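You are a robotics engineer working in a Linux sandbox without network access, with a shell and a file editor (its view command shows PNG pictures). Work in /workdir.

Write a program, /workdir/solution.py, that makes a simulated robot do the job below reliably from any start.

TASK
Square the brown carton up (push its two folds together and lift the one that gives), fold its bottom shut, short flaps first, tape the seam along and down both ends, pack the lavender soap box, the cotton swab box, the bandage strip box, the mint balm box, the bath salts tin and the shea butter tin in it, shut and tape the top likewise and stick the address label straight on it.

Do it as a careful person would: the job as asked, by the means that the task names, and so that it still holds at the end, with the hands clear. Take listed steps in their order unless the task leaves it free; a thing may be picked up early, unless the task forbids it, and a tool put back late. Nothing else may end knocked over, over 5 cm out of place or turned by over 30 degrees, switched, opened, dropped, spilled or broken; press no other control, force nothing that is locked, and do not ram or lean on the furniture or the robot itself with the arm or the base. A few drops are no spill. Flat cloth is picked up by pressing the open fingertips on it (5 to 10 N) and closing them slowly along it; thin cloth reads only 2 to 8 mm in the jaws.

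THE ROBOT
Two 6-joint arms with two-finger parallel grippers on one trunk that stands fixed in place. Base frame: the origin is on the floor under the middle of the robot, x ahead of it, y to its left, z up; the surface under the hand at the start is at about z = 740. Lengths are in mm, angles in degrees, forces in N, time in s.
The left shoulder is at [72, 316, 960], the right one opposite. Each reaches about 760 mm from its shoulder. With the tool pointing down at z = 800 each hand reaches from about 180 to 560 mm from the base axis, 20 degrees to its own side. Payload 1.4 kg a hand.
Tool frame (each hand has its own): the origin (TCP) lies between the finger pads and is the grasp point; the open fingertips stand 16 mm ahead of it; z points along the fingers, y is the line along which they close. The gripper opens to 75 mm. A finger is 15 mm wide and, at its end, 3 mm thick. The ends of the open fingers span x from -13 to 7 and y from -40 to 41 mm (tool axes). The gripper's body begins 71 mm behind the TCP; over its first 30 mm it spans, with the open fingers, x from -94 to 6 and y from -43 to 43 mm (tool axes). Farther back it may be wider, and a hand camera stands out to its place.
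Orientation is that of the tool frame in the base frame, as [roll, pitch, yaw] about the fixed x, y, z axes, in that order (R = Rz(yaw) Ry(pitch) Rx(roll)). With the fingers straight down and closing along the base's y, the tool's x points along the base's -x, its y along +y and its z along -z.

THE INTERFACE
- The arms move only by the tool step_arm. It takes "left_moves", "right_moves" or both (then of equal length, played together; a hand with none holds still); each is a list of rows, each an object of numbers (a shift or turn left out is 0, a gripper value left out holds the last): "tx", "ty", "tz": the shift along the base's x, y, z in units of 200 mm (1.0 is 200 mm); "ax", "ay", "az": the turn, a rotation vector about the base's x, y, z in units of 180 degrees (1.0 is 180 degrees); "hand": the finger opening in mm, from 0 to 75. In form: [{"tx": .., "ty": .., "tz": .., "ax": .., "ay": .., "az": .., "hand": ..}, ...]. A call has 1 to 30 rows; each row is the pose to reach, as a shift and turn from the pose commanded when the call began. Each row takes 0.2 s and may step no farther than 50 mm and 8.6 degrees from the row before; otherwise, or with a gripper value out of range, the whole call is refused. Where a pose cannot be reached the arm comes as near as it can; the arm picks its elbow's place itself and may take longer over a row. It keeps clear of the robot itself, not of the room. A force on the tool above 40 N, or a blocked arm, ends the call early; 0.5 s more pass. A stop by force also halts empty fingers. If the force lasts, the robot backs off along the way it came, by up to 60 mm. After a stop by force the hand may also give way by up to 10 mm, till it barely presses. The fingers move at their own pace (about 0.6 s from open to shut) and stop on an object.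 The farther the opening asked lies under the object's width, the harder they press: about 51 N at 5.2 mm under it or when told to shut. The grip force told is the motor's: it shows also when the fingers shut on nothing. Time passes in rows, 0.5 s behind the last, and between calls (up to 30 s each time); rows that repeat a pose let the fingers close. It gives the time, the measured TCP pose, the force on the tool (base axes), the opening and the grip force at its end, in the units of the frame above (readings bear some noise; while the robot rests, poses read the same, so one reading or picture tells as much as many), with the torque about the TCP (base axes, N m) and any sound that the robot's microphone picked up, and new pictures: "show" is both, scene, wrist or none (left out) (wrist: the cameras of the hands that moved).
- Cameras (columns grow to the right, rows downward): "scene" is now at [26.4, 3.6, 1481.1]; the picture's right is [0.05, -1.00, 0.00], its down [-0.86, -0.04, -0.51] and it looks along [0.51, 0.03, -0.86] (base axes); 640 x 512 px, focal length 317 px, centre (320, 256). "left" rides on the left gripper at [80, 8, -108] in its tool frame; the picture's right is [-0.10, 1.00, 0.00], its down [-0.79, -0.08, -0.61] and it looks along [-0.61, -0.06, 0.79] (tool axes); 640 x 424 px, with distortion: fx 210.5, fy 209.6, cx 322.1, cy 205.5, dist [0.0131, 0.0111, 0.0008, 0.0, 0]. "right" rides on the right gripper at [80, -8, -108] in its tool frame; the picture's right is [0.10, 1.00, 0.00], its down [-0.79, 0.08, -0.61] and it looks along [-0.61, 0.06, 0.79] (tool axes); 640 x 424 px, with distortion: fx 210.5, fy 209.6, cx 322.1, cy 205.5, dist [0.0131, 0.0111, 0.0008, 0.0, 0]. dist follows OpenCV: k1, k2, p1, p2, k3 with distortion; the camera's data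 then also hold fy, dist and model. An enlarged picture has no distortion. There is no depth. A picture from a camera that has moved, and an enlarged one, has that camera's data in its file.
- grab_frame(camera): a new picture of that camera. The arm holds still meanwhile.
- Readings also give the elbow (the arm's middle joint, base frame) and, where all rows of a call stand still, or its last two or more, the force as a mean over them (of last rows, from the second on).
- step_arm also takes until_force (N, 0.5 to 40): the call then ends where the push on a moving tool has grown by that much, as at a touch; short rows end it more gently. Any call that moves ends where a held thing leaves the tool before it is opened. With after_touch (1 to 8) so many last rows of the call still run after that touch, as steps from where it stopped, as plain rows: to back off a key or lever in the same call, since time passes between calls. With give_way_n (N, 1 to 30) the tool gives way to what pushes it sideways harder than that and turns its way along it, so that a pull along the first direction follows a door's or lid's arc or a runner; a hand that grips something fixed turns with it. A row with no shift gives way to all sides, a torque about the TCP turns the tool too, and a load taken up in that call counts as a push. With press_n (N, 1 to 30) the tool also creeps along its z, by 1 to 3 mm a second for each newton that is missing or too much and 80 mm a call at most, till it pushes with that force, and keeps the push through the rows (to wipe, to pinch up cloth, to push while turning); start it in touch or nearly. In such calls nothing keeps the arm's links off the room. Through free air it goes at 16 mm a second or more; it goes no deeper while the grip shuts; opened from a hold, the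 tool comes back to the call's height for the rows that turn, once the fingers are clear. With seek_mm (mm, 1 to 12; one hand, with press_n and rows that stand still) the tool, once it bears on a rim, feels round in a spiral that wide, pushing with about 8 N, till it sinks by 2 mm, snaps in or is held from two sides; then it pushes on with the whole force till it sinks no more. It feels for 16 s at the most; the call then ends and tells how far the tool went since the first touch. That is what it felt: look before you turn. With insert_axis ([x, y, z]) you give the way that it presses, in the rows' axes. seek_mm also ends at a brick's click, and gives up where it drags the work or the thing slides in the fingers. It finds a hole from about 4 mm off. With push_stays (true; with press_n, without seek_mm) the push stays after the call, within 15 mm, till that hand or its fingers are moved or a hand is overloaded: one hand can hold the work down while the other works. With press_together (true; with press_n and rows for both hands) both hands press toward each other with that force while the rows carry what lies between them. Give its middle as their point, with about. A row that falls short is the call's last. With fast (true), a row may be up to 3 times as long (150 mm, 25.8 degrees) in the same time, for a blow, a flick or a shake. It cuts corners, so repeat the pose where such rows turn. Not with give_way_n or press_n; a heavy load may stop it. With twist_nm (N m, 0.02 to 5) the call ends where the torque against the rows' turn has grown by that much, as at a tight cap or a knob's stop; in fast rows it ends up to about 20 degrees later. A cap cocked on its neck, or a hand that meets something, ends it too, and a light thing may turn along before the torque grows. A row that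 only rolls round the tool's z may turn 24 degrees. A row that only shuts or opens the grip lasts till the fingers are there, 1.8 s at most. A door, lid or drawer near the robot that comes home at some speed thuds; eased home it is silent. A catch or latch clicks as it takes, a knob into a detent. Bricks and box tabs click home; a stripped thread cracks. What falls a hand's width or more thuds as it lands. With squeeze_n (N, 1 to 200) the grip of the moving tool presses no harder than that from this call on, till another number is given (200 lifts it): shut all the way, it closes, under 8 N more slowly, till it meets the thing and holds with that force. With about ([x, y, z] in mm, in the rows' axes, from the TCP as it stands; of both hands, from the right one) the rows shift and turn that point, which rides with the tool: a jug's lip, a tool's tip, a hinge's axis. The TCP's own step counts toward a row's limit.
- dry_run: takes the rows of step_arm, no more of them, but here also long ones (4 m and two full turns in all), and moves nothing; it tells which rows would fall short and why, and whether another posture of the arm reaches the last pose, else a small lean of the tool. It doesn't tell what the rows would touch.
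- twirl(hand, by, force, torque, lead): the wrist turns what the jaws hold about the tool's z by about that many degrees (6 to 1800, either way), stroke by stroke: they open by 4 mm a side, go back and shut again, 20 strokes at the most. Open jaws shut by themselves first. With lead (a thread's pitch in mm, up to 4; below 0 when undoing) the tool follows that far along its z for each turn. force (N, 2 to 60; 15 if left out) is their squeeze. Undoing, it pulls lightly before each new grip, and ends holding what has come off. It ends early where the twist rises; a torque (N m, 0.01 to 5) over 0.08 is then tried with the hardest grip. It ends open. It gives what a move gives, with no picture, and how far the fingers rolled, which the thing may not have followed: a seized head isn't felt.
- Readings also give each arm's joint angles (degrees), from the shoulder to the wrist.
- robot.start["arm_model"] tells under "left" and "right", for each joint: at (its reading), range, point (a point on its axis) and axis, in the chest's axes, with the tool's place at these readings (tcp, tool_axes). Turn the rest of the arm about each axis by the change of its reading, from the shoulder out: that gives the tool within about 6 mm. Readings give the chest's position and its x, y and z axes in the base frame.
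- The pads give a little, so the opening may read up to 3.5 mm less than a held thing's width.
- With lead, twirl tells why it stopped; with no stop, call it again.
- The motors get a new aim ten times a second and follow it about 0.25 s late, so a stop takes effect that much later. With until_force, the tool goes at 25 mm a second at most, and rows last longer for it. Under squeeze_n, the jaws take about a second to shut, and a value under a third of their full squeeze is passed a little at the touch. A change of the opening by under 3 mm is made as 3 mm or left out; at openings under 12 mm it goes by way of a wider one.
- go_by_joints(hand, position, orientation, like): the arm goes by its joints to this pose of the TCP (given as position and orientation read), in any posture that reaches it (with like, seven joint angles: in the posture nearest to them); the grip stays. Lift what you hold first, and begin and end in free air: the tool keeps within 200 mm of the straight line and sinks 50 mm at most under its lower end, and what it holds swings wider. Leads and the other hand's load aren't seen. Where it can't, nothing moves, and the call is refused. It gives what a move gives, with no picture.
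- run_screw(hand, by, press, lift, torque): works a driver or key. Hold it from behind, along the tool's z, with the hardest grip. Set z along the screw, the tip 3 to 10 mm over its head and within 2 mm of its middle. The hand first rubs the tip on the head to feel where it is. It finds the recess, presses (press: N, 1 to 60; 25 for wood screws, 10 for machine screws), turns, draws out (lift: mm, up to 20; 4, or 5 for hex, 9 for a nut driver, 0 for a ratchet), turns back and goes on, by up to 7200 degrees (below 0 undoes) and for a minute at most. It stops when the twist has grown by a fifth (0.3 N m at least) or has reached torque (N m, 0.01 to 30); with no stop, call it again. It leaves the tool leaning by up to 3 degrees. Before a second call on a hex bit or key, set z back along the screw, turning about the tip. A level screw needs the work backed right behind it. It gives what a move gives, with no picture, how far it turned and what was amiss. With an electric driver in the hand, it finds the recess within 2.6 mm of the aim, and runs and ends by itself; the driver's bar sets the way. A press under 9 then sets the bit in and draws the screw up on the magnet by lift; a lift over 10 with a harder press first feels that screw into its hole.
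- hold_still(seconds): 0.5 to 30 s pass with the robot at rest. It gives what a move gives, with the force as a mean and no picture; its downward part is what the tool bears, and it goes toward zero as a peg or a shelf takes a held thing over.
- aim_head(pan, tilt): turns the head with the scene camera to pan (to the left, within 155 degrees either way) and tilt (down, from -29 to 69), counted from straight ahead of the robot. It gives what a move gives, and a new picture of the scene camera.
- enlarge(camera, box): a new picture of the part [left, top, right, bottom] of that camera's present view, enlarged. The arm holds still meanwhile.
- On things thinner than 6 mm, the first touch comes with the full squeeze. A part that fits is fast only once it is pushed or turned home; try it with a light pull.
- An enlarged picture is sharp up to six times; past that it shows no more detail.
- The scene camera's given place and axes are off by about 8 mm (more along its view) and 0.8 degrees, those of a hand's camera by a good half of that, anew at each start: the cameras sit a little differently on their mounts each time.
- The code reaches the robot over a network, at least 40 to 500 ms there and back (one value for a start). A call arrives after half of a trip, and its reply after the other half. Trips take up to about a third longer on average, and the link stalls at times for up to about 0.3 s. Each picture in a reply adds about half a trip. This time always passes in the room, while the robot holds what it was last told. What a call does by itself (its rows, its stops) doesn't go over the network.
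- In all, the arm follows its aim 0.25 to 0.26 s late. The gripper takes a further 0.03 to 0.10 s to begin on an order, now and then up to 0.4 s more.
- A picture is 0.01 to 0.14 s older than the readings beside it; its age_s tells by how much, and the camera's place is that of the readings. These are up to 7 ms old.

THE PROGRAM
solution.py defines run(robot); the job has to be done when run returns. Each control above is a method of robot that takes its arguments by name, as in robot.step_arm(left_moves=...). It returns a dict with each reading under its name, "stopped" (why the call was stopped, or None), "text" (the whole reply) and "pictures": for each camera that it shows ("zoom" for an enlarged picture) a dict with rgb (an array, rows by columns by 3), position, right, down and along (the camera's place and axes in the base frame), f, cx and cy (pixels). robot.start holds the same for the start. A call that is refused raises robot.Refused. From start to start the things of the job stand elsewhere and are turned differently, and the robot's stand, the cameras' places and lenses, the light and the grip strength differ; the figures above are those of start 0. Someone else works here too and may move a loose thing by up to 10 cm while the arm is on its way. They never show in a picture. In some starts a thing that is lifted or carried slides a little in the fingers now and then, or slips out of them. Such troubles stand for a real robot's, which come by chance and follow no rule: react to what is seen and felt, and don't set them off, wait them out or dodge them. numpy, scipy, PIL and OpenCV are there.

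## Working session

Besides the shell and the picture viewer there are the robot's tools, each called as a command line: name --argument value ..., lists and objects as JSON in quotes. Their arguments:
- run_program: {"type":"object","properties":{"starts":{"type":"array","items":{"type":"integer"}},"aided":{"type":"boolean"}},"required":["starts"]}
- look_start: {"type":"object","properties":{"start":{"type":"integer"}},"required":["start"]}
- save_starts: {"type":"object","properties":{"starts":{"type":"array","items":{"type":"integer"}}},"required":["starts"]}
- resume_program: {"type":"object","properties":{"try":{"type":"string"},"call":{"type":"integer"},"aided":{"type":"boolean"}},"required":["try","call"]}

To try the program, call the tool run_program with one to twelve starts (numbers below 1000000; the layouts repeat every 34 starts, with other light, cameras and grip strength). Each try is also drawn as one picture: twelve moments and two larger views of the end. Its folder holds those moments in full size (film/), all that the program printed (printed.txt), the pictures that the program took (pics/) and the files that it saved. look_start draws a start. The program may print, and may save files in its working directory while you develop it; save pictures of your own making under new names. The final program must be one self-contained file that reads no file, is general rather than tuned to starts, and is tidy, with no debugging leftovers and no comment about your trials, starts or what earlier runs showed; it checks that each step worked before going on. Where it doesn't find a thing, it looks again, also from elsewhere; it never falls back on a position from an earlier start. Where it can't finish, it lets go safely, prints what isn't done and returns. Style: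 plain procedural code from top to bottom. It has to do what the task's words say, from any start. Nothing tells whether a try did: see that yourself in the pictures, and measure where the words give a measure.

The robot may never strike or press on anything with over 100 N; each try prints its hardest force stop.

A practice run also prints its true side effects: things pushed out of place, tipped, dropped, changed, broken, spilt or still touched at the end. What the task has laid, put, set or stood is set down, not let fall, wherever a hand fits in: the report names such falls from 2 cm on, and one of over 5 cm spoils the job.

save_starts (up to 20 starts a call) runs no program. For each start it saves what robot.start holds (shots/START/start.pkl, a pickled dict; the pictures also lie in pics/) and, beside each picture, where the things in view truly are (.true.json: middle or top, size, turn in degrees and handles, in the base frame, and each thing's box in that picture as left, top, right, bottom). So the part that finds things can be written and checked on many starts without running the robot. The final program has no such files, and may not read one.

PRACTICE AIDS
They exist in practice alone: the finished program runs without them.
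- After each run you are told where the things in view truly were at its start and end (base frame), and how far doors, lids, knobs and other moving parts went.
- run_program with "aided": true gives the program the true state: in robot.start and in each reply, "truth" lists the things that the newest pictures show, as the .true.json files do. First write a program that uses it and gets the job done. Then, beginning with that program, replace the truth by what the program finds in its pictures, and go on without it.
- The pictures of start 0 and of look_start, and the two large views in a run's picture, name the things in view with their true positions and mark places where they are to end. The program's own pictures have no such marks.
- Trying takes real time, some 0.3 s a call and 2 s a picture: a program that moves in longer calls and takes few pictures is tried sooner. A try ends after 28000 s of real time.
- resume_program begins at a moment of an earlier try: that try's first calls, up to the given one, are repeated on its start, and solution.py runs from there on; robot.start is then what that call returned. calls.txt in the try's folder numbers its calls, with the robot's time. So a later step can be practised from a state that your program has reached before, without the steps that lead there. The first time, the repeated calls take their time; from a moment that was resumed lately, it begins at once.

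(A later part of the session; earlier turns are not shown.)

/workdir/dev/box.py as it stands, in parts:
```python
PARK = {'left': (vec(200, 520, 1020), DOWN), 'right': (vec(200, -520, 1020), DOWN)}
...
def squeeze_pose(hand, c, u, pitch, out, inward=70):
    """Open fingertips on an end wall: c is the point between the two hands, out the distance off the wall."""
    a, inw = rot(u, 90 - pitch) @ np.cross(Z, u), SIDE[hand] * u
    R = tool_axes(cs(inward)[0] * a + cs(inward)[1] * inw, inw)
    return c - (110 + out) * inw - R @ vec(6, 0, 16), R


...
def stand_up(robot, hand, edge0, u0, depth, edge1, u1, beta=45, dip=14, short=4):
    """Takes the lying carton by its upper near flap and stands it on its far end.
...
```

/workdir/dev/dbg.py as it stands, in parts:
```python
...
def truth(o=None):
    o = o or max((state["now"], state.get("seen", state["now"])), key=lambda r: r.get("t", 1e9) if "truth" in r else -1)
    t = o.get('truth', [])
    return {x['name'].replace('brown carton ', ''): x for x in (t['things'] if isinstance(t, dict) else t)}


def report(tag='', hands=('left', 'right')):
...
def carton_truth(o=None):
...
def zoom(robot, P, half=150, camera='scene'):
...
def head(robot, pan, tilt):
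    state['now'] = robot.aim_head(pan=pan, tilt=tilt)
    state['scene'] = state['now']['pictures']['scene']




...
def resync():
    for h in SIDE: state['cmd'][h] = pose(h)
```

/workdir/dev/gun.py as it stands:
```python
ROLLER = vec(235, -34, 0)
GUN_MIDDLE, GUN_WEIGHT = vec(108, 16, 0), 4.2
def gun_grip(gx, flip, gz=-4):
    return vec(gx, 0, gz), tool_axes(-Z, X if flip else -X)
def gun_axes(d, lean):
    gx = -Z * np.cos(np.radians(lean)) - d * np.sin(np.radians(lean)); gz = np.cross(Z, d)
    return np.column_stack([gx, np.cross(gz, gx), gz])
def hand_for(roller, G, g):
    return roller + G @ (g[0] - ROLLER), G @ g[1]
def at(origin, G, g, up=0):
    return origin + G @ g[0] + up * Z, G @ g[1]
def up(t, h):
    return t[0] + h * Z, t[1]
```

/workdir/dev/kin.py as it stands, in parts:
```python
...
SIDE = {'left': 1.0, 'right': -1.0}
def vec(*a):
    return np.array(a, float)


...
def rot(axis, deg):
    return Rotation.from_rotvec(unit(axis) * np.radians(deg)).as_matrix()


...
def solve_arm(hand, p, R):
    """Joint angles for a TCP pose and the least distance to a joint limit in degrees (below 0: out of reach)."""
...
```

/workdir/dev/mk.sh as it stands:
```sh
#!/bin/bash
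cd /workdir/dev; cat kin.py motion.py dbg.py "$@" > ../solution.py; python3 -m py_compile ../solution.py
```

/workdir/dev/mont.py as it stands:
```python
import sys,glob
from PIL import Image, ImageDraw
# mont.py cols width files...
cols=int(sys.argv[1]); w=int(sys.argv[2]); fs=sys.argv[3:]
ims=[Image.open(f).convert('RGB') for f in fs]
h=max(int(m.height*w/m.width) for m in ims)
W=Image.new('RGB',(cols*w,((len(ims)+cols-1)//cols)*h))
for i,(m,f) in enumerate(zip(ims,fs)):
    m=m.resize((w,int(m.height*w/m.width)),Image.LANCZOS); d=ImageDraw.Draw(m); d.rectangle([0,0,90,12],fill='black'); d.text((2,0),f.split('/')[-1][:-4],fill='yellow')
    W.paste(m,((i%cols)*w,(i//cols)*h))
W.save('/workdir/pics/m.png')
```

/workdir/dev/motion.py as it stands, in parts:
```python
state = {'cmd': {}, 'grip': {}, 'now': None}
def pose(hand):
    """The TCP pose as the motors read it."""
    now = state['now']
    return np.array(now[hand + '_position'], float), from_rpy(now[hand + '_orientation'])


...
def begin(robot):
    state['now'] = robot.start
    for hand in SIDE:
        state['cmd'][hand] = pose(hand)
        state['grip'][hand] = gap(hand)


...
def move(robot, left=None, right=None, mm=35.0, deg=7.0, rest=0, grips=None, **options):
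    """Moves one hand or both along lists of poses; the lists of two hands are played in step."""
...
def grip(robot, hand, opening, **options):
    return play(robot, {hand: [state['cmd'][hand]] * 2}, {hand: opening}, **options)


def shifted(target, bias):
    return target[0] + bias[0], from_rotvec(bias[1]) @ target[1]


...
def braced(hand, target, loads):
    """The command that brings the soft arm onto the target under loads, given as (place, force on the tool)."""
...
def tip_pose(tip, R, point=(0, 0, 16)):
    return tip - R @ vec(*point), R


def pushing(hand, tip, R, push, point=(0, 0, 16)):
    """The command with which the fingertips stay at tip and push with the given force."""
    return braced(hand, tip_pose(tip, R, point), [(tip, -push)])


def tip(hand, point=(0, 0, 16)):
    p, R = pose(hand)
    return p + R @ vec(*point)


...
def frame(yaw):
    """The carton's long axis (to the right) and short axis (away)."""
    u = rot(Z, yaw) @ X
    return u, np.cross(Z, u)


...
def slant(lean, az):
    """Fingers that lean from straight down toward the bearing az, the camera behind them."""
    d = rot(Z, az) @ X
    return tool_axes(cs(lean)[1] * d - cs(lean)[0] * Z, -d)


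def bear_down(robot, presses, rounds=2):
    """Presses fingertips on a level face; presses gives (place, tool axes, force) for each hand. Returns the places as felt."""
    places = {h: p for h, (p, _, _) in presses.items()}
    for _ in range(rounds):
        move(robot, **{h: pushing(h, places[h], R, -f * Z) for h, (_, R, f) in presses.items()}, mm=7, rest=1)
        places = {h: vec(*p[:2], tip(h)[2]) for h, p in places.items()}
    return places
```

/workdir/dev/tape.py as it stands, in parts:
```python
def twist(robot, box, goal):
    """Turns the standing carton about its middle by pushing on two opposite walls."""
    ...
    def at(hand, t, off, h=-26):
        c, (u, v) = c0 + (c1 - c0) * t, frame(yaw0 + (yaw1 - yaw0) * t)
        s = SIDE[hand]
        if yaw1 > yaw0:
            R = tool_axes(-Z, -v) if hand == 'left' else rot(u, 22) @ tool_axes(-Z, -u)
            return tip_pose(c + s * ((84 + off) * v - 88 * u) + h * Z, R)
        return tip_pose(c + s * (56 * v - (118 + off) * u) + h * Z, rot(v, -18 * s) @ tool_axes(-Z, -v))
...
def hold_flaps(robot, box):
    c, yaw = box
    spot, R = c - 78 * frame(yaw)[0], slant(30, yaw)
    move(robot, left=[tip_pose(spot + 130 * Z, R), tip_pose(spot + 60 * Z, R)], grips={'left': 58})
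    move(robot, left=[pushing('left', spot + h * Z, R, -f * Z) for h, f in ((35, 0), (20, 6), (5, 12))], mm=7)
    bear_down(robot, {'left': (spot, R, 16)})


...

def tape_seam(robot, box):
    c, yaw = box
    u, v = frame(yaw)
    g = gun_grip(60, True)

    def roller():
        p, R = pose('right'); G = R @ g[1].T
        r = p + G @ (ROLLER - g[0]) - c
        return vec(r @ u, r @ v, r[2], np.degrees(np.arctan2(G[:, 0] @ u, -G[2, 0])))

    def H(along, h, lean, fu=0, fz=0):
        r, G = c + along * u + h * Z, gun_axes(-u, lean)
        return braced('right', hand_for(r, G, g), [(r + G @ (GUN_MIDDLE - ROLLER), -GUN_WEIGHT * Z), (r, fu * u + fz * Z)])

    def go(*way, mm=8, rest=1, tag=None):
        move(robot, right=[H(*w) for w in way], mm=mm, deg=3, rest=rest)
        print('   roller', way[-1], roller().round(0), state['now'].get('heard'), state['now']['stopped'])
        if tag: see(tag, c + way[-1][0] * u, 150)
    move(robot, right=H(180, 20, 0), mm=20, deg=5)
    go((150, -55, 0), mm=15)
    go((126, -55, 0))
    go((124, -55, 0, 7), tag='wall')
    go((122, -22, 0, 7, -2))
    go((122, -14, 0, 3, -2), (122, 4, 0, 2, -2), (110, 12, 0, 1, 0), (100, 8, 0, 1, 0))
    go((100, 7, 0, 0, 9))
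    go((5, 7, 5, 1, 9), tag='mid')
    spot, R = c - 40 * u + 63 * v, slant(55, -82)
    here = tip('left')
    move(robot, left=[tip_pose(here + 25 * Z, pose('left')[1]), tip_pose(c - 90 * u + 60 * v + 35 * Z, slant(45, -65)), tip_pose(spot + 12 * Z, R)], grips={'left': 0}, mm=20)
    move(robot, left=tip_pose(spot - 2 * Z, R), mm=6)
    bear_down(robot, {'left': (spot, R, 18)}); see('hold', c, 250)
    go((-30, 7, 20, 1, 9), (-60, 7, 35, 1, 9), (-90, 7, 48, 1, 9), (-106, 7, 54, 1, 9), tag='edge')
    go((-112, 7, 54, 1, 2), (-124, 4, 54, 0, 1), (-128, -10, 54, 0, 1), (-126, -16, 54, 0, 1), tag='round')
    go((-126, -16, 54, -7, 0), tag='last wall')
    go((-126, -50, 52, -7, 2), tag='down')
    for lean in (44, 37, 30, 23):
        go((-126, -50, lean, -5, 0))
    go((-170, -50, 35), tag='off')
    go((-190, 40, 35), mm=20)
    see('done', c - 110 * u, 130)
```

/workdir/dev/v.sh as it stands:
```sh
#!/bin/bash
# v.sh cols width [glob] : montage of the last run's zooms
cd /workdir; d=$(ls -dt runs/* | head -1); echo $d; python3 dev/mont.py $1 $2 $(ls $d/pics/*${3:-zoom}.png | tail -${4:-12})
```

View /workdir/pics/m.png

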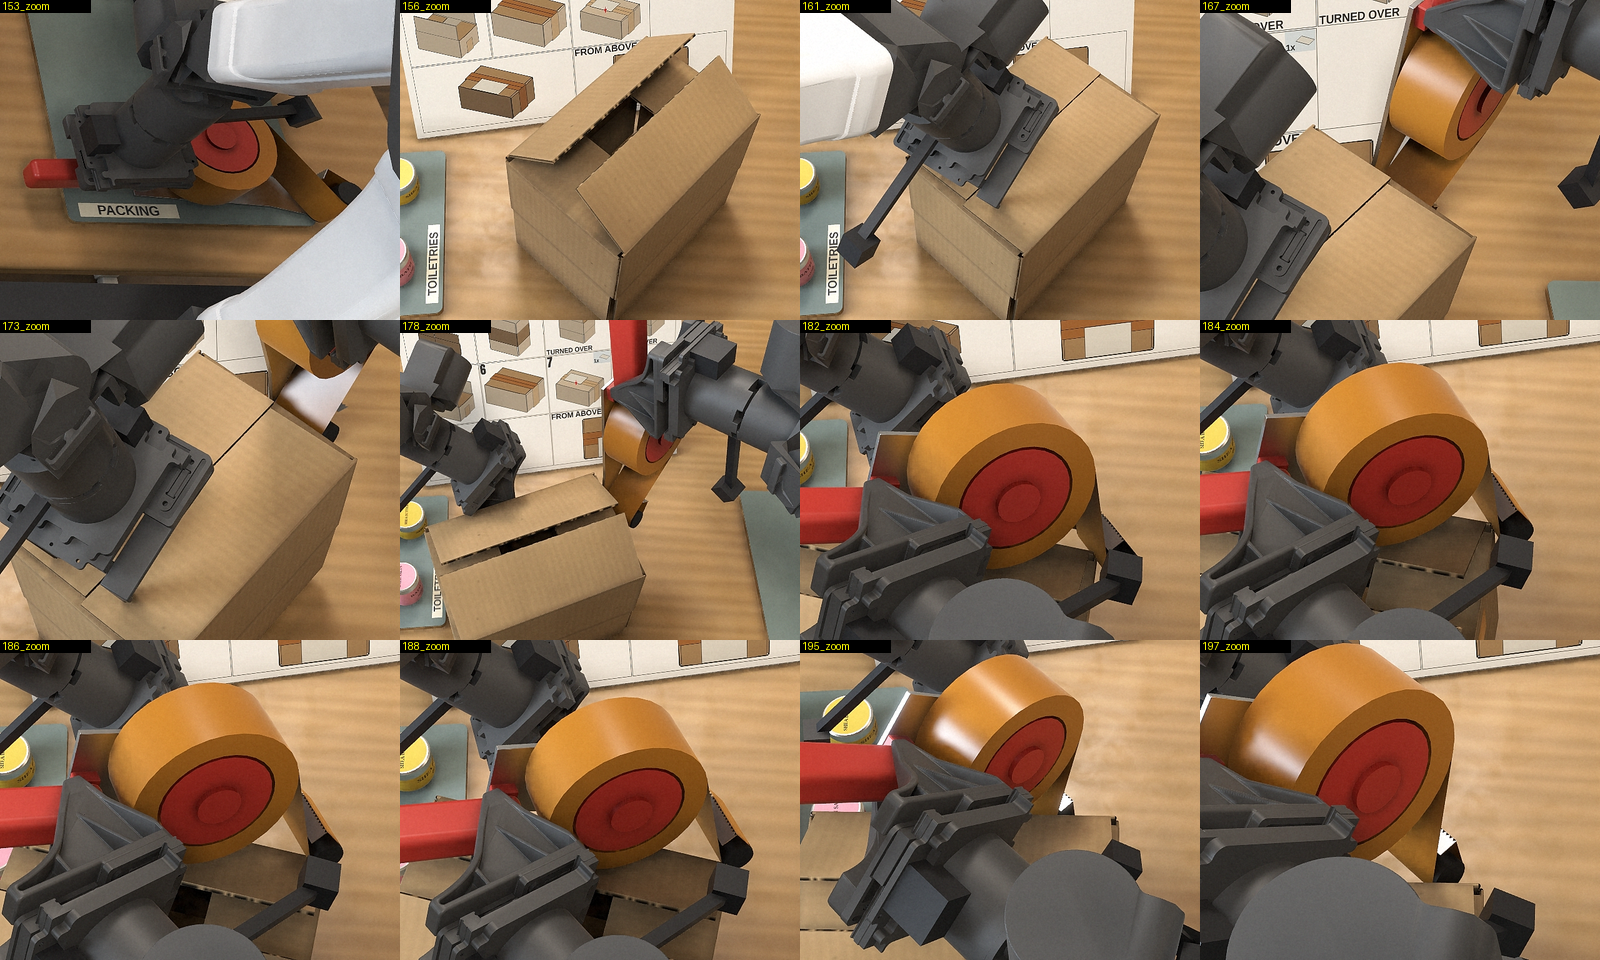

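```bash
cd /workdir/dev; grep -n "248.[0-9] s" ../runs/053_start25/calls.txt; python3 - <<'EOF'
s=open('tape.py').read()
a=s.index('def tape_seam')
s=s[:a]+'''def tape_seam(robot, box):
    c, yaw = box
    u, v = frame(yaw)
    axes = np.column_stack([u, v, Z])
    g = gun_grip(60, True)
    trim = np.zeros(3)

    def roller():
        p, R = pose('right')
        return (p + R @ g[1].T @ (ROLLER - g[0]) - c) @ axes

    def command(along, h, lean, fu=0, fz=0):
        r, G = c + axes @ (vec(along, 0, h) + trim), gun_axes(-u, lean)
        return braced('right', hand_for(r, G, g), [(r + G @ (GUN_MIDDLE - ROLLER), -GUN_WEIGHT * Z), (r, fu * u + fz * Z)])

    def go(*way, free=(0, 1, 0), mm=8, tag=None):
        move(robot, right=[command(*w) for w in way], mm=mm, deg=3, rest=1)
        trim[:] = np.clip(trim + 0.7 * vec(*free) * (vec(way[-1][0], 0, way[-1][1]) - roller()), -15, 15)
        print('   roller', np.round(way[-1]), roller().round(0), trim.round(0), state['now'].get('heard'), state['now']['stopped'])
        if tag: see(tag, c + way[-1][0] * u, 150)
        return roller()
    move(robot, right=command(180, 20, 0), mm=20, deg=5)
    go((150, -56, 0), mm=15, free=(1, 1, 1))
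    go((140, -56, 0), free=(1, 1, 1))
    wall = go((122, -56, 0, 4))[0]
    wall = go((wall, -56, 0, 7), tag='wall')[0]
    go((wall, -20, 0, 7, -2))
    go((wall, -12, 0, 3, -2), (wall, 8, 0, 2, -2), (wall - 10, 14, 0, 2, -1), (wall - 26, 14, 0, 3, -1), free=(1, 1, 0))
    top = go((wall - 26, 6, 0, 2, 5), free=(1, 1, 0))[2]
    top = go((wall - 26, top, 0, 2, 9), tag='top')[2]
    go((wall - 70, top, 0, 2, 9), free=(1, 1, 0))
    go((wall - 122, top, 5, 2, 9), free=(1, 1, 0), tag='mid')
    spot, R = c - 40 * u + 63 * v, slant(55, -82)
    here = tip('left')
    move(robot, left=[tip_pose(here, pose('left')[1]), tip_pose(here + 25 * Z, pose('left')[1])], mm=12)
    move(robot, left=[tip_pose(c - 90 * u + 60 * v + 35 * Z, slant(45, -65)), tip_pose(spot + 12 * Z, R)], grips={'left': 0}, mm=20)
    move(robot, left=tip_pose(spot - 2 * Z, R), mm=6)
    bear_down(robot, {'left': (spot, R, 18)}); see('hold', c, 250)
    end = (wall + 126) / 2 - 252
    top = go((-30, top, 20, 2, 9), (-60, top, 40, 2, 9), free=(1, 1, 0))[2]
    top = go((-85, top, 54, 2, 9), free=(1, 1, 0))[2]
    go((end + 24, top, 54, 2, 9), free=(1, 1, 0), tag='edge')
    go((end + 16, top, 54, 2, 2), (end, top - 2, 54, 2, 1), (end - 6, top - 14, 54, 1, 1), (end - 4, top - 28, 54, 0, 2), tag='round')
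    end = go((end, top - 28, 54, -4, 2), free=(0, 1, 1))[0]
    end = go((end, top - 28, 54, -7, 2), tag='last wall')[0]
    go((end, top - 66, 52, -7, 2), tag='down')
    for lean in (44, 37, 30, 23):
        go((end, top - 66, lean, -5, 0))
    go((-170, -50, 35), tag='off')
    go((-190, 40, 35), mm=20)
    see('done', c - 110 * u, 130)
'''
open('tape.py','w').write(s)
EOF
cat > e18.py <<'EOF'
ROBOT = []
def see(tag, P, half=200):
    zoom(ROBOT[0], P, half); print(tag, end=''); carton_truth()
def where(z=914):
    c = truth()['brown carton']; u, v = frame(c['yaw']); return vec(*c['centre'][:2], z) + 77 * v, c['yaw']
def run(robot):
    begin(robot); ROBOT.append(robot)
    head(robot, 0, 58)
    state['cmd']['left'] = shifted(pose('left'), (-vec(21, -17, 23), -vec(-5, -6, 1)))
    tape_seam(robot, where())
EOF
./mk.sh box.py gun.py tape.py e18.py
```

```text
124:124 248.1 s step_arm
125:125 248.3 s enlarge
```

resume_program --try "053_start25" --call 125 --aided true

```text
start 25: the program ran to its end; ended at 315 s after 40 calls; force stops 0; side effects: cp gun is still touched; care carton back bottom is still touched; picture: runs/054_start25/film.png
truly, at the start (base frame, mm): brown carton middle [318.0, -38.0, 742.0], turned -85.0 degrees; lavender soap box middle [360.0, 359.0, 763.0], turned 5.0 degrees; brown carton inside top [276.0, -41.0, 818.0], turned -85.0 degrees; cotton swab box middle [470.0, 369.0, 764.0], turned 5.0 degrees; bandage strip box middle [368.0, 275.0, 762.0], turned 5.0 degrees; mint balm box middle [477.0, 285.0, 766.0], turned 5.0 degrees; bath salts tin middle [375.0, 195.0, 773.0], turned 5.0 degrees; shea butter tin middle [485.0, 205.0, 766.0], turned 5.0 degrees; address label middle [430.0, -498.0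, 824.0], turned -90.0 degrees; toiletries work board middle [423.0, 275.0, 744.0], turned 5.0 degrees; brown carton front bottom flap middle [232.0, -45.0, 742.0], turned to 0.0 degrees (shut 90.0, open 0.0); brown carton left bottom flap middle [233.0, -10.0, 748.0], turned to 0.0 degrees (shut 90.0, open 0.0); brown carton left wall middle [315.0, -3.0, 748.0], turned to 2.0 degrees (shut 90.0, open 0.0); brown carton back bottom flap middle [244.0, -194.0, 751.0], turned to 0.0 degrees (shut 90.0, open 0.0); brown carton back wall middle [330.0, -187.0, 751.0], turned to 178.0 degrees (shut 90.0, open 0.0); brown carton front top flap middle [404.0, -31.0, 742.0], turned to 0.0 degrees (shut 90.0, open 0.0)
truly, at the end (base frame, mm): brown carton middle [420.0, -139.0, 864.0], turned -36.0 degrees; lavender soap box middle [360.0, 359.0, 763.0], turned 5.0 degrees; brown carton inside top [466.0, -78.0, 906.0], turned -36.0 degrees; cotton swab box middle [470.0, 369.0, 764.0], turned 5.0 degrees; bandage strip box middle [368.0, 275.0, 762.0], turned 5.0 degrees; mint balm box middle [477.0, 285.0, 766.0], turned 5.0 degrees; address label middle [430.0, -498.0, 824.0], turned -90.0 degrees; red tape gun middle [296.0, 72.0, 1085.0], turned -50.0 degrees; brown carton back bottom flap middle [494.0, -50.0, 912.0], turned to 90.3 degrees (shut 90.0, open 0.0); brown carton left bottom flap middle [408.0, -37.0, 908.0], turned to 90.0 degrees (shut 90.0, open 0.0); brown carton back wall middle [516.0, -20.0, 864.0], turned to 92.5 degrees (shut 90.0, open 0.0); brown carton left wall middle [378.0, -13.0, 864.0], turned to 87.5 degrees (shut 90.0, open 0.0); brown carton front bottom flap middle [443.0, -109.0, 912.0], turned to 90.2 degrees (shut 90.0, open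 0.0); brown carton right bottom flap middle [528.0, -122.0, 908.0], turned to 90.0 degrees (shut 90.0, open 0.0); brown carton back top flap middle [516.0, -19.0, 778.0], turned to -0.6 degrees (shut 90.0, open 0.0); brown carton left top flap middle [378.0, -13.0, 782.0], turned to 0.0 degrees (shut 90.0, open 0.0)
truly, parts that move: brown carton front bottom flap turns from 90 (shut) to 0 (open) degrees: 0 at the start, 0 to 90.3 on the way, 90.2 at the end; brown carton left bottom flap turns from 90 (shut) to 0 (open) degrees: 0 at the start, 0 to 90.2 on the way, 90 at the end; brown carton left wall turns from 90 (shut) to 0 (open) degrees: 2 at the start, 2 to 87.5 on the way, 87.5 at the end; brown carton back bottom flap turns from 90 (shut) to 0 (open) degrees: 0 at the start, 0 to 90.3 on the way, 90.3 at the end; brown carton back wall turns from 90 (shut) to 0 (open) degrees: 178 at the start, 92.5 to 178 on the way, 92.5 at the end; brown carton front top flap turns from 90 (shut) to 0 (open) degrees: 0 at the start, 0 to 0.4 on the way, 0.4 at the end; brown carton right bottom flap turns from 90 (shut) to 0 (open) degrees: 89.7 at the start, 88.7 to 90 on the way, 90 at the end; brown carton right wall turns from 90 (shut) to 0 (open) degrees: 87.4 at the start, 87.4 to 87.5 on the way, 87.4 at the end
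140 -56   0] [140.  -3. -58.] [-3.  7. -2.] None None
   roller [122 -56   0   4] [118.  -1. -57.] [-3.  7. -2.] None None
   roller [118. -56.   0.   7.] [114.   1. -57.] [-3.  6. -2.] None None
wall   T: c[400.0, -124.0, 864.0] y-41.0 t90  lbf=90 lw=87 fbf=90 bbf=90 rbf=90 
   roller [114. -20.   0.   7.  -2.] [111.   2. -17.] [-3.  5. -2.] rip None
   roller [88. 14.  0.  3. -1.] [69.  1. 22.] [10.  4. -2.] None None
   roller [88.  6.  0.  2.  5.] [80.  1. 18.] [15.  3. -2.] snap, rip None
   roller [88. 18.  0.  2.  9.] [83. -6. 19.] [15.  7. -2.] None None
top   T: c[400.0, -124.0, 864.0] y-41.0 t90  lbf=90 lw=87 fbf=90 bbf=90 ltf=0 
   roller [44. 19.  0.  2.  9.] [55.  1. 19.] [ 7.  6. -2.] rip None
   roller [-8. 19.  5.  2.  9.] [-4.  1. 19.] [ 4.  5. -2.] rip, rip None
mid   T: c[400.0, -124.0, 864.0] y-41.0 t90  lbf=90 lw=87 fbf=90 bbf=90 ltf=0 
hold   T: c[400.0, -124.0, 864.0] y-41.0 t90  bbf=90 lbf=90 lw=87 fbf=90 rbf=90 
   roller [-60.  19.  40.   2.   9.] [-64.  -1.  13.] [ 7.  6. -2.] rip, rip, rip None
   roller [-85.  13.  54.   2.   9.] [-83.   0.   8.] [ 5.  6. -2.] rip None
   roller [-108.    8.   54.    2.    9.] [-105.    1.    7.] [ 3.  5. -2.] rip None
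edge   T: c[400.0, -124.0, 864.0] y-41.0 t90  bbf=90 lbf=90 lw=87 fbf=90 rbf=90 
   roller [-136.  -20.   54.    0.    2.] [-138.   -3.  -28.] [ 3.  7. -2.] rip None
round   T: c[400.0, -124.0, 864.0] y-41.0 t90  bbf=90 lbf=90 lw=87 fbf=90 rbf=90 
   roller [-132.  -20.   54.   -4.    2.] [-134.    1.  -30.] [3. 6. 5.] rip None
   roller [-134.  -20.   54.   -7.    2.] [-126.   -3.  -24.] [3. 9. 5.] None None
last wall   T: c[408.0, -130.0, 864.0] y-39.0 t90  bbf=90 lbf=90 lw=87 fbf=90 rbf=90 
   roller [-126.  -58.   52.   -7.    2.] [-115.   -2.  -54.] [ 3. 10.  5.] rip None
down   T: c[420.0, -139.0, 864.0] y-36.0 t90  lbf=90 bbf=90 lw=88 fbf=90 rbf=90 
   roller [-126.  -58.   44.   -5.    0.] [-116.    3.  -52.] [3. 8. 5.] None None
   roller [-126.  -58.   37.   -5.    0.] [-117.    5.  -48.] [3. 5. 5.] snap None
   roller [-126.  -58.   30.   -5.    0.] [-119.    5.  -45.] [3. 1. 5.] None None
   roller [-126.  -58.   23.   -5.    0.] [-121.    5.  -41.] [ 3. -2.  5.] None None
   roller [-170  -50   35] [-166.   -9.  -43.] [3. 4. 5.] None None
off   T: c[420.0, -139.0, 864.0] y-36.0 t90  bbf=90 lbf=90 lw=88 fbf=90 rbf=90 
   roller [-190   40   35] [-175.  -13.   37.] [ 3. 13.  5.] None None
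done   T: c[420.0, -139.0, 864.0] y-36.0 t90  bbf=90 lbf=90 lw=88 fbf=90 rbf=90
```

```bash
cd /workdir; dev/v.sh 4 400 zoom 12; head -10 $(ls -dt runs/* | head -1)/printed.txt | cut -c1-200
```

```text
runs/054_start25
   roller [150 -56   0] [154.  -7. -50.] [-3.  5. -4.] None None
   roller [140 -56   0] [140.  -3. -58.] [-3.  7. -2.] None None
   roller [122 -56   0   4] [118.  -1. -57.] [-3.  7. -2.] None None
   roller [118. -56.   0.   7.] [114.   1. -57.] [-3.  6. -2.] None None
wall   T: c[400.0, -124.0, 864.0] y-41.0 t90  lbf=90 lw=87 fbf=90 bbf=90 rbf=90 
   roller [114. -20.   0.   7.  -2.] [111.   2. -17.] [-3.  5. -2.] rip None
   roller [88. 14.  0.  3. -1.] [69.  1. 22.] [10.  4. -2.] None None
   roller [88.  6.  0.  2.  5.] [80.  1. 18.] [15.  3. -2.] snap, rip None
   roller [88. 18.  0.  2.  9.] [83. -6. 19.] [15.  7. -2.] None None
top   T: c[400.0, -124.0, 864.0] y-41.0 t90  lbf=90 lw=87 fbf=90 bbf=90 ltf=0 
```

View /workdir/pics/m.png

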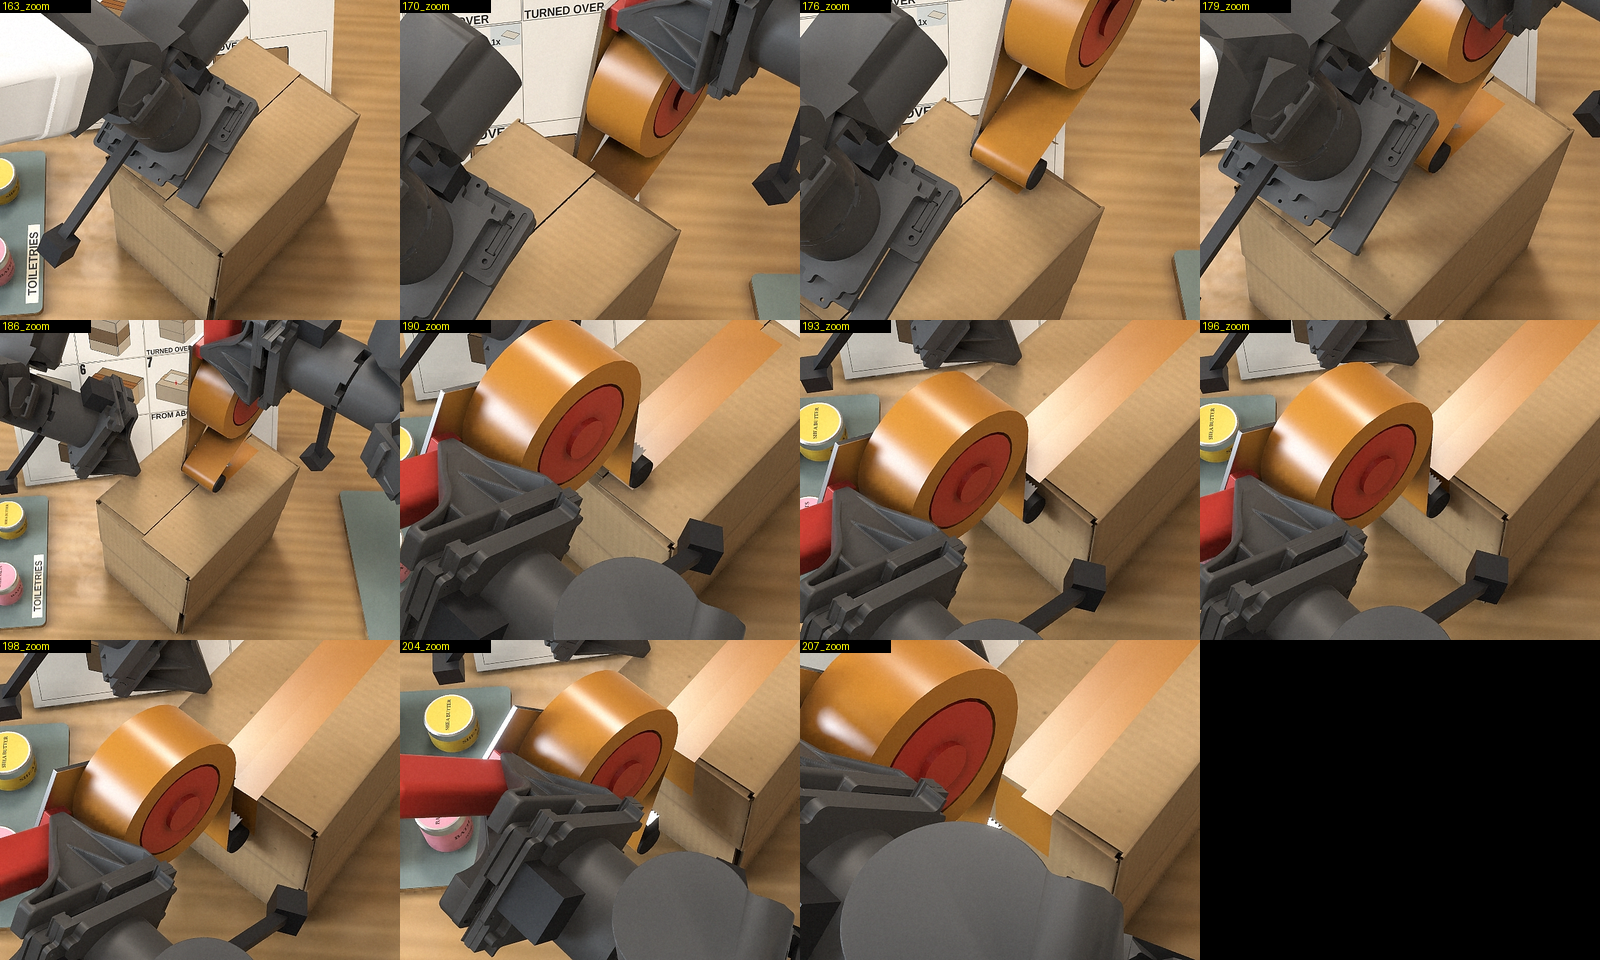

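```bash
cd /workdir/dev
python3 - <<'EOF'
s=open('tape.py').read()
a=s.index("    go((wall, -20, 0, 7, -2))"); b=s.index("    spot, R = c - 40")
s=s[:a]+'''    for h in range(-14, 35, 5):
        along, _, top = go((wall, h, 0, 7, -2))
        if along < wall - 14:
            break
    along, _, top = go((along, top - 3, 0, 2, 8))
    top = go((along - 6, top, 0, 2, 9), tag='top')[2]
    go((wall - 70, top, 0, 2, 9), free=(1, 1, 0))
    go((wall - 114, top, 5, 2, 9), free=(1, 1, 0), tag='mid')
'''+s[b:]
s=s.replace("    bear_down(robot, {'left': (spot, R, 18)}); see('hold', c, 250)","    spot = bear_down(robot, {'left': (spot, R, 20)})['left']")
s=s.replace('''    end = go((end, top - 28, 54, -4, 2), free=(0, 1, 1))[0]
    end = go((end, top - 28, 54, -7, 2), tag='last wall')[0]
''','''    move(robot, left=pushing('left', spot, R, -20 * Z - 4 * u), mm=6)
    end = go((end, top - 28, 54, -4, 2), free=(0, 1, 1))[0]
    go((end, top - 28, 54, -7, 2), tag='last wall')
''').replace("top - 66","top - 72")
s=s.replace('''    for lean in (44, 37, 30, 23):
        go((end, top - 72, lean, -5, 0))
    go((-170, -50, 35), tag='off')
    go((-190, 40, 35), mm=20)
    see('done', c - 110 * u, 130)
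''','''    for lean in (44, 37, 30, 23):
        go((end, top - 72, lean, -5, 0))
        if 'snap' in str(state['now'].get('heard')):
            break
    move(robot, left=pushing('left', spot, R, -18 * Z), right=command(-170, -50, 35), mm=8)
    move(robot, right=[command(-180, 50, 35), command(-60, 70, 5)], mm=20, deg=5)
    here = tip('left')
    move(robot, left=[tip_pose(here, R), tip_pose(here + 25 * Z, R)], mm=10)
    move(robot, left=[tip_pose(here + 90 * Z + 80 * Y, R), PARK['left']])


def lay_gun(robot, rest):
    G, g = rot(Z, -90), gun_grip(52, True)
    move(robot, right=at(rest, G, g, 200), mm=25, deg=6)
    move(robot, right=at(rest, G, g, 50), mm=20)
    move(robot, right=at(rest, G, g, 2), mm=10, rest=2); report('laid', ['right'])
    grip(robot, 'right', 50)
    move(robot, right=[at(rest, G, g, 120), PARK['right']])
''')
s=s.replace("c - 78 * frame(yaw)[0]","c - 74 * frame(yaw)[0]")
open('tape.py','w').write(s)
EOF
cat >> e18.py <<'EOF'
    lay_gun(robot, vec(288, -335, 778))
    see('taped', vec(450, -60, 880), 200)
    c, yaw = where()
    twist(robot, (c, yaw), (vec(430, -50, 914), -78))
    move(robot, **PARK)
    see('twisted', vec(450, -60, 880), 200); print(where())
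EOF
./mk.sh box.py gun.py tape.py e18.py
```

```text
(no output)
```

resume_program --try "053_start25" --call 125 --aided true

```text
start 25: the program ran to its end; ended at 353 s after 54 calls; force stops 0; side effects: none; picture: runs/055_start25/film.png
truly, at the start (base frame, mm): brown carton middle [318.0, -38.0, 742.0], turned -85.0 degrees; lavender soap box middle [360.0, 359.0, 763.0], turned 5.0 degrees; brown carton inside top [276.0, -41.0, 818.0], turned -85.0 degrees; cotton swab box middle [470.0, 369.0, 764.0], turned 5.0 degrees; bandage strip box middle [368.0, 275.0, 762.0], turned 5.0 degrees; mint balm box middle [477.0, 285.0, 766.0], turned 5.0 degrees; bath salts tin middle [375.0, 195.0, 773.0], turned 5.0 degrees; shea butter tin middle [485.0, 205.0, 766.0], turned 5.0 degrees; address label middle [430.0, -498.0, 824.0], turned -90.0 degrees; toiletries work board middle [423.0, 275.0, 744.0], turned 5.0 degrees; brown carton front bottom flap middle [232.0, -45.0, 742.0], turned to 0.0 degrees (shut 90.0, open 0.0); brown carton left bottom flap middle [233.0, -10.0, 748.0], turned to 0.0 degrees (shut 90.0, open 0.0); brown carton left wall middle [315.0, -3.0, 748.0], turned to 2.0 degrees (shut 90.0, open 0.0); brown carton back bottom flap middle [244.0, -194.0, 751.0], turned to 0.0 degrees (shut 90.0, open 0.0); brown carton back wall middle [330.0, -187.0, 751.0], turned to 178.0 degrees (shut 90.0, open 0.0); brown carton front top flap middle [404.0, -31.0, 742.0], turned to 0.0 degrees (shut 90.0, open 0.0)
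truly, at the end (base frame, mm): brown carton middle [343.0, -100.0, 864.0], turned -59.0 degrees; lavender soap box middle [360.0, 359.0, 763.0], turned 5.0 degrees; brown carton inside top [409.0, -60.0, 906.0], turned -59.0 degrees; cotton swab box middle [470.0, 369.0, 764.0], turned 5.0 degrees; bandage strip box middle [368.0, 275.0, 762.0], turned 5.0 degrees; mint balm box middle [477.0, 285.0, 766.0], turned 5.0 degrees; bath salts tin middle [375.0, 195.0, 773.0], turned 5.0 degrees; shea butter tin middle [485.0, 205.0, 766.0], turned 5.0 degrees; address label middle [430.0, -498.0, 824.0], turned -90.0 degrees; red tape gun middle [305.0, -416.0, 778.0], turned -87.0 degrees; label feeder middle [456.0, -498.0, 786.0], turned -90.0 degrees; packing work board middle [405.0, -435.0, 744.0], turned -90.0 degrees; toiletries work board middle [423.0, 275.0, 744.0], turned 5.0 degrees
truly, parts that move: brown carton front bottom flap turns from 90 (shut) to 0 (open) degrees: 0 at the start, 0 to 90.3 on the way, 90.2 at the end; brown carton left bottom flap turns from 90 (shut) to 0 (open) degrees: 0 at the start, 0 to 90.2 on the way, 90 at the end; brown carton left wall turns from 90 (shut) to 0 (open) degrees: 2 at the start, 2 to 87.5 on the way, 87.5 at the end; brown carton back bottom flap turns from 90 (shut) to 0 (open) degrees: 0 at the start, 0 to 90.3 on the way, 90.3 at the end; brown carton back wall turns from 90 (shut) to 0 (open) degrees: 178 at the start, 92.5 to 178 on the way, 92.5 at the end; brown carton front top flap turns from 90 (shut) to 0 (open) degrees: 0 at the start, 0 to 1.3 on the way, 1.3 at the end; brown carton left top flap turns from 90 (shut) to 0 (open) degrees: 0 at the start, 0 to 0 on the way, 0 at the end; brown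 carton right bottom flap turns from 90 (shut) to 0 (open) degrees: 90 at the start, 90 to 90 on the way, 90 at the end
1.   2.  -6.] [-3.  3. -3.] None None
   roller [114.  -4.   0.   7.  -2.] [110.   1.  -2.] [-3.  3. -3.] rip None
   roller [114.   1.   0.   7.  -2.] [110.   0.   4.] [-3.  3. -3.] None None
   roller [114.   6.   0.   7.  -2.] [110.  -1.   8.] [-3.  3. -3.] None None
   roller [114.  11.   0.   7.  -2.] [107.   1.  17.] [-3.  2. -3.] rip None
   roller [114.  16.   0.   7.  -2.] [ 59. -10.  23.] [-3.  9. -3.] None None
   roller [59. 20.  0.  2.  8.] [41.  0. 20.] [-3.  9. -3.] rip None
   roller [35. 20.  0.  2.  9.] [27.  2. 20.] [-3.  8. -3.] None None
top   T: c[400.0, -124.0, 864.0] y-41.0 t90  lbf=90 lw=87 fbf=90 bbf=90 ltf=0 
   roller [44. 20.  0.  2.  9.] [31. -1. 20.] [ 6.  8. -3.] None None
   roller [-0. 20.  5.  2.  9.] [ 1.  2. 20.] [ 5.  7. -3.] rip None
mid   T: c[400.0, -124.0, 864.0] y-41.0 t90  lbf=90 lw=87 fbf=90 bbf=90 ltf=0 
   roller [-60.  20.  40.   2.   9.] [-62.  -1.  13.] [ 7.  7. -3.] rip, rip, rip None
   roller [-85.  13.  54.   2.   9.] [-81.   1.   8.] [ 4.  6. -3.] rip None
   roller [-108.    8.   54.    2.    9.] [-106.    2.    7.] [ 3.  5. -3.] rip None
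edge   T: c[400.0, -124.0, 864.0] y-41.0 t90  bbf=90 lbf=90 lw=87 fbf=90 rbf=90 
   roller [-136.  -20.   54.    0.    2.] [-138.   -1.  -28.] [ 3.  6. -3.] rip None
round   T: c[400.0, -124.0, 864.0] y-41.0 t90  bbf=90 lbf=90 lw=87 fbf=90 rbf=90 
   roller [-132.  -20.   54.   -4.    2.] [-134.    0.  -29.] [3. 6. 4.] rip None
   roller [-134.  -20.   54.   -7.    2.] [-132.   -1.  -26.] [3. 6. 4.] None None
last wall   T: c[400.0, -124.0, 864.0] y-41.0 t90  lbf=90 bbf=90 lw=88 fbf=90 rbf=90 
   roller [-134.  -64.   52.   -7.    2.] [-128.    0.  -62.] [3. 6. 4.] rip None
down   T: c[406.0, -127.0, 864.0] y-40.0 t90  lbf=90 bbf=90 lw=88 fbf=90 rbf=90 
   roller [-134.  -64.   44.   -5.    0.] [-129.    4.  -58.] [3. 3. 4.] None None
   roller [-134.  -64.   37.   -5.    0.] [-129.    3.  -54.] [3. 1. 4.] snap None
[332.3] laid | r p[ 286. -387.  778.] e[-2.  0.  2.] a[0. 0. 0.] F[-1.  3.  3.] g22
taped   T: c[405.0, -128.0, 864.0] y-40.0 t90  
[[38, 27], [-29, 23]]
[345.4] twisted | l p[407.  61. 905.] e[0. 0. 0.] a[0. 0. 0.] F[-4.  1. -0.] g0 | r p[ 508. -197.  903.] e[0. 0. 0.] a[0. 0. 0.] F[8. 2. 0.] g0 STOP right hand out of reach, approached as far as the arm can: row 5 (row 5: joint 4 at its end (1 is at the shoulder); short by 5.0 mm and 3.0 degrees)
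twisted   T: c[343.0, -100.0, 864.0] y-59.0 t90  
(array([409.00188215, -60.34206823, 914.        ]), -59.0)
```

```bash
cd /workdir; dev/v.sh 3 520 zoom 9; head -12 $(ls -dt runs/* | head -1)/printed.txt | cut -c1-200
```

```text
runs/055_start25
   roller [150 -56   0] [154.  -7. -50.] [-3.  5. -4.] None None
   roller [140 -56   0] [140.  -3. -58.] [-3.  7. -3.] None None
   roller [122 -56   0   4] [118.  -1. -57.] [-3.  8. -3.] None None
   roller [118. -56.   0.   7.] [114.   0. -58.] [-3.  7. -3.] None None
wall   T: c[400.0, -124.0, 864.0] y-41.0 t90  lbf=90 lw=87 fbf=90 bbf=90 rbf=90 
   roller [114. -14.   0.   7.  -2.] [111.   4. -12.] [-3.  5. -3.] rip None
   roller [114.  -9.   0.   7.  -2.] [111.   2.  -6.] [-3.  3. -3.] None None
   roller [114.  -4.   0.   7.  -2.] [110.   1.  -2.] [-3.  3. -3.] rip None
   roller [114.   1.   0.   7.  -2.] [110.   0.   4.] [-3.  3. -3.] None None
   roller [114.   6.   0.   7.  -2.] [110.  -1.   8.] [-3.  3. -3.] None None
   roller [114.  11.   0.   7.  -2.] [107.   1.  17.] [-3.  2. -3.] rip None
   roller [114.  16.   0.   7.  -2.] [ 59. -10.  23.] [-3.  9. -3.] None None
```

View /workdir/pics/m.png

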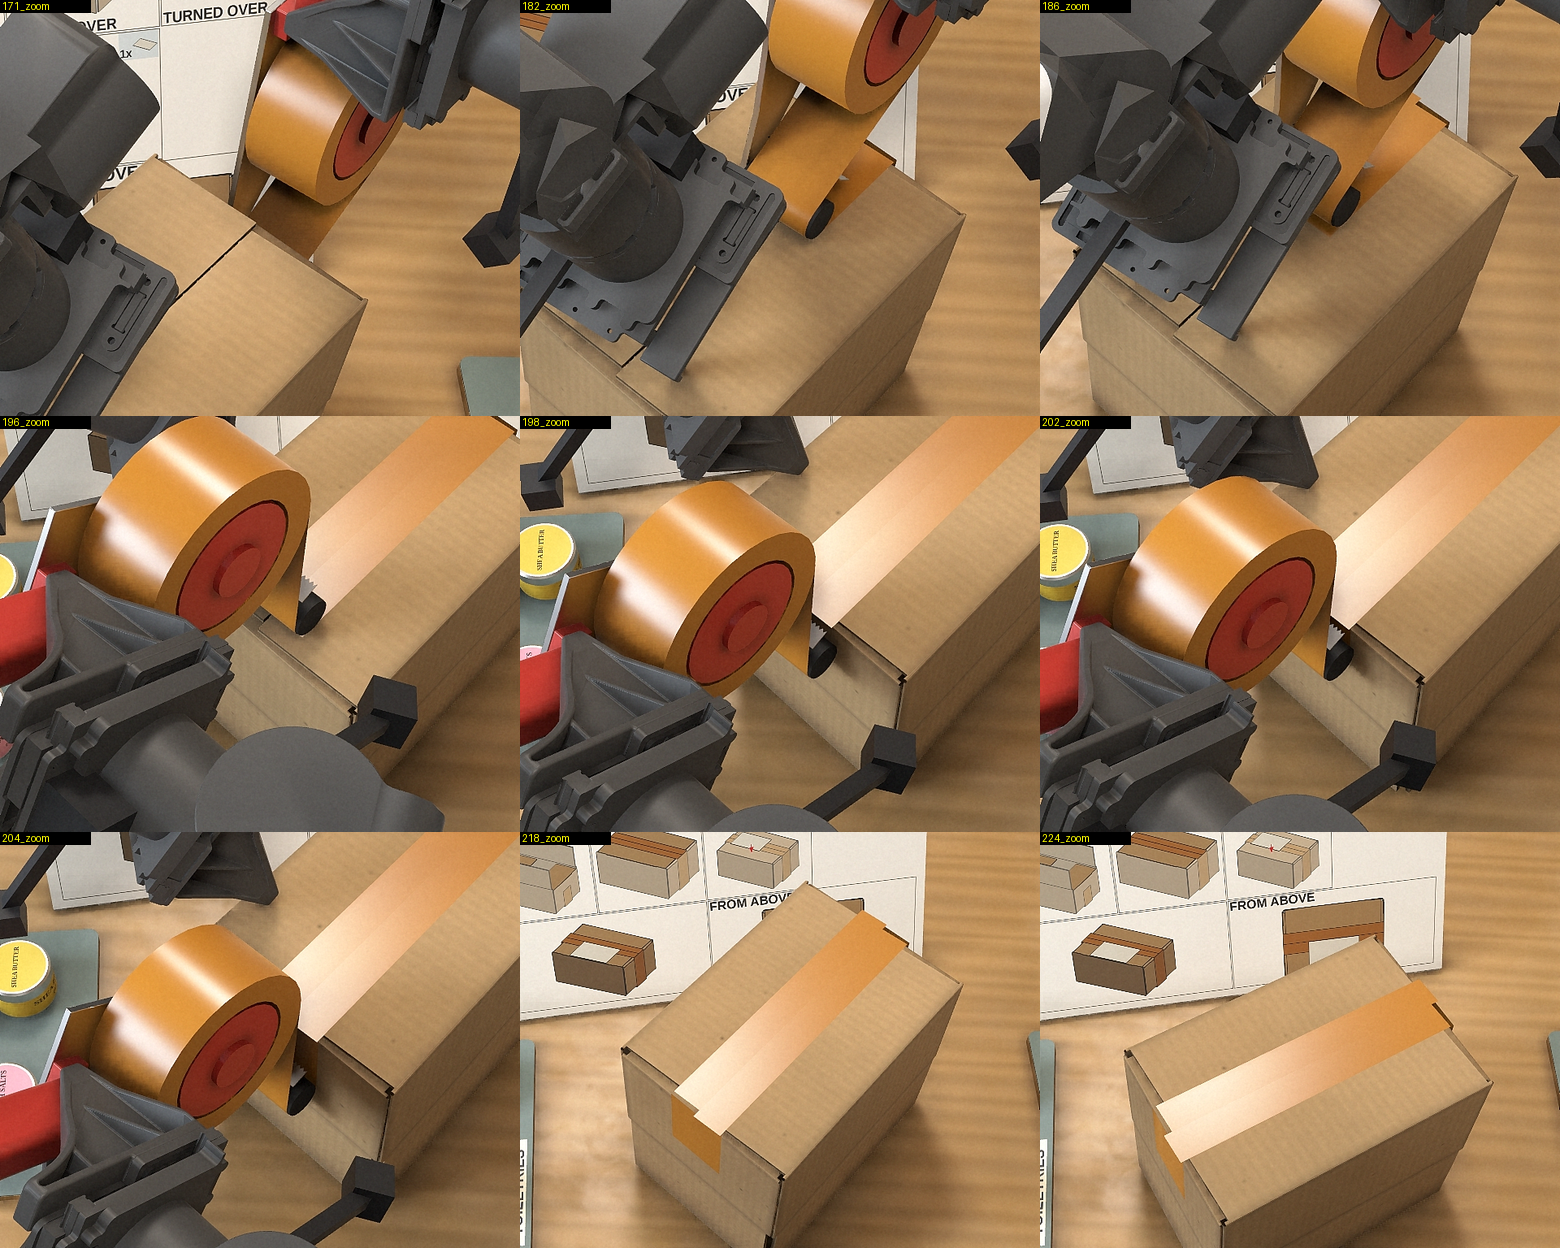

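```bash
cd /workdir/dev
grep -n "enlarge" ../runs/055_start25/calls.txt | tail -2
cat > t13.py <<'EOF'
exec(open('kin.py').read()); exec(open('motion.py').read()); exec(open('box.py').read())
for cx,cy in ((400,-60),(430,-30),(470,-30),(470,40),(490,80)):
  for dy in (0,):
    yaw=-90+np.degrees(np.arctan2(cy,cx-60))+dy; u,v=frame(yaw)
    for p0 in (80,95,110):
        out=[]
        for h in SIDE:
            m=[];q=[]
            for t in np.linspace(0,1,7):
                P=vec(cx,cy,875+30*np.sin(np.pi*t))+(-45+70*t)*v
                qq,mm=solve_arm(h,*squeeze_pose(h,P,u,p0+90*t,4,76)); m.append(mm);q.append(qq)
            out.append((round(min(m)),q[0][3:].round(0).tolist(),q[-1][3:].round(0).tolist()))
        print(cx,cy,round(yaw),p0,out)
EOF
python3 t13.py
```

```text
174:174 337.9 s enlarge
179:179 352.6 s enlarge
400 -60 -100 80 [(-16, [-104.0, 13.0, 91.0], [27.0, 14.0, 86.0]), (-41, [-129.0, 12.0, 91.0], [11.0, 14.0, 84.0])]
400 -60 -100 95 [(3, [-85.0, 13.0, 90.0], [45.0, 14.0, 86.0]), (-20, [-108.0, 12.0, 89.0], [29.0, 14.0, 84.0])]
400 -60 -100 110 [(11, [-64.0, 13.0, 88.0], [63.0, 14.0, 86.0]), (3, [-85.0, 12.0, 87.0], [45.0, 15.0, 85.0])]
430 -30 -95 80 [(-16, [-104.0, 13.0, 90.0], [24.0, 14.0, 88.0]), (-26, [-114.0, 13.0, 91.0], [16.0, 14.0, 87.0])]
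430 -30 -95 95 [(2, [-86.0, 13.0, 90.0], [43.0, 14.0, 88.0]), (-7, [-95.0, 13.0, 90.0], [34.0, 14.0, 87.0])]
430 -30 -95 110 [(11, [-66.0, 13.0, 89.0], [61.0, 14.0, 88.0]), (11, [-75.0, 13.0, 89.0], [52.0, 14.0, 88.0])]
470 -30 -94 80 [(-8, [-96.0, 13.0, 90.0], [31.0, 14.0, 88.0]), (-17, [-105.0, 13.0, 90.0], [23.0, 14.0, 88.0])]
470 -30 -94 95 [(10, [-78.0, 13.0, 90.0], [50.0, 14.0, 88.0]), (1, [-87.0, 13.0, 90.0], [41.0, 14.0, 88.0])]
470 -30 -94 110 [(11, [-59.0, 13.0, 89.0], [69.0, 14.0, 88.0]), (11, [-67.0, 13.0, 89.0], [59.0, 14.0, 88.0])]
470 40 -84 80 [(-19, [-107.0, 13.0, 91.0], [22.0, 14.0, 87.0]), (-7, [-95.0, 13.0, 90.0], [33.0, 14.0, 88.0])]
470 40 -84 95 [(0, [-88.0, 13.0, 90.0], [41.0, 14.0, 87.0]), (11, [-77.0, 13.0, 90.0], [53.0, 14.0, 88.0])]
470 40 -84 110 [(11, [-68.0, 13.0, 89.0], [58.0, 14.0, 88.0]), (11, [-58.0, 13.0, 89.0], [72.0, 14.0, 88.0])]
490 80 -79 80 [(-19, [-107.0, 13.0, 91.0], [25.0, 14.0, 85.0]), (3, [-85.0, 13.0, 91.0], [49.0, 14.0, 86.0])]
490 80 -79 95 [(0, [-88.0, 13.0, 89.0], [43.0, 14.0, 85.0]), (1, [-67.0, 13.0, 90.0], [73.0, 14.0, 86.0])]
490 80 -79 110 [(11, [-67.0, 13.0, 88.0], [60.0, 14.0, 86.0]), (-10, [-47.0, 13.0, 88.0], [97.0, 14.0, 87.0])]
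```

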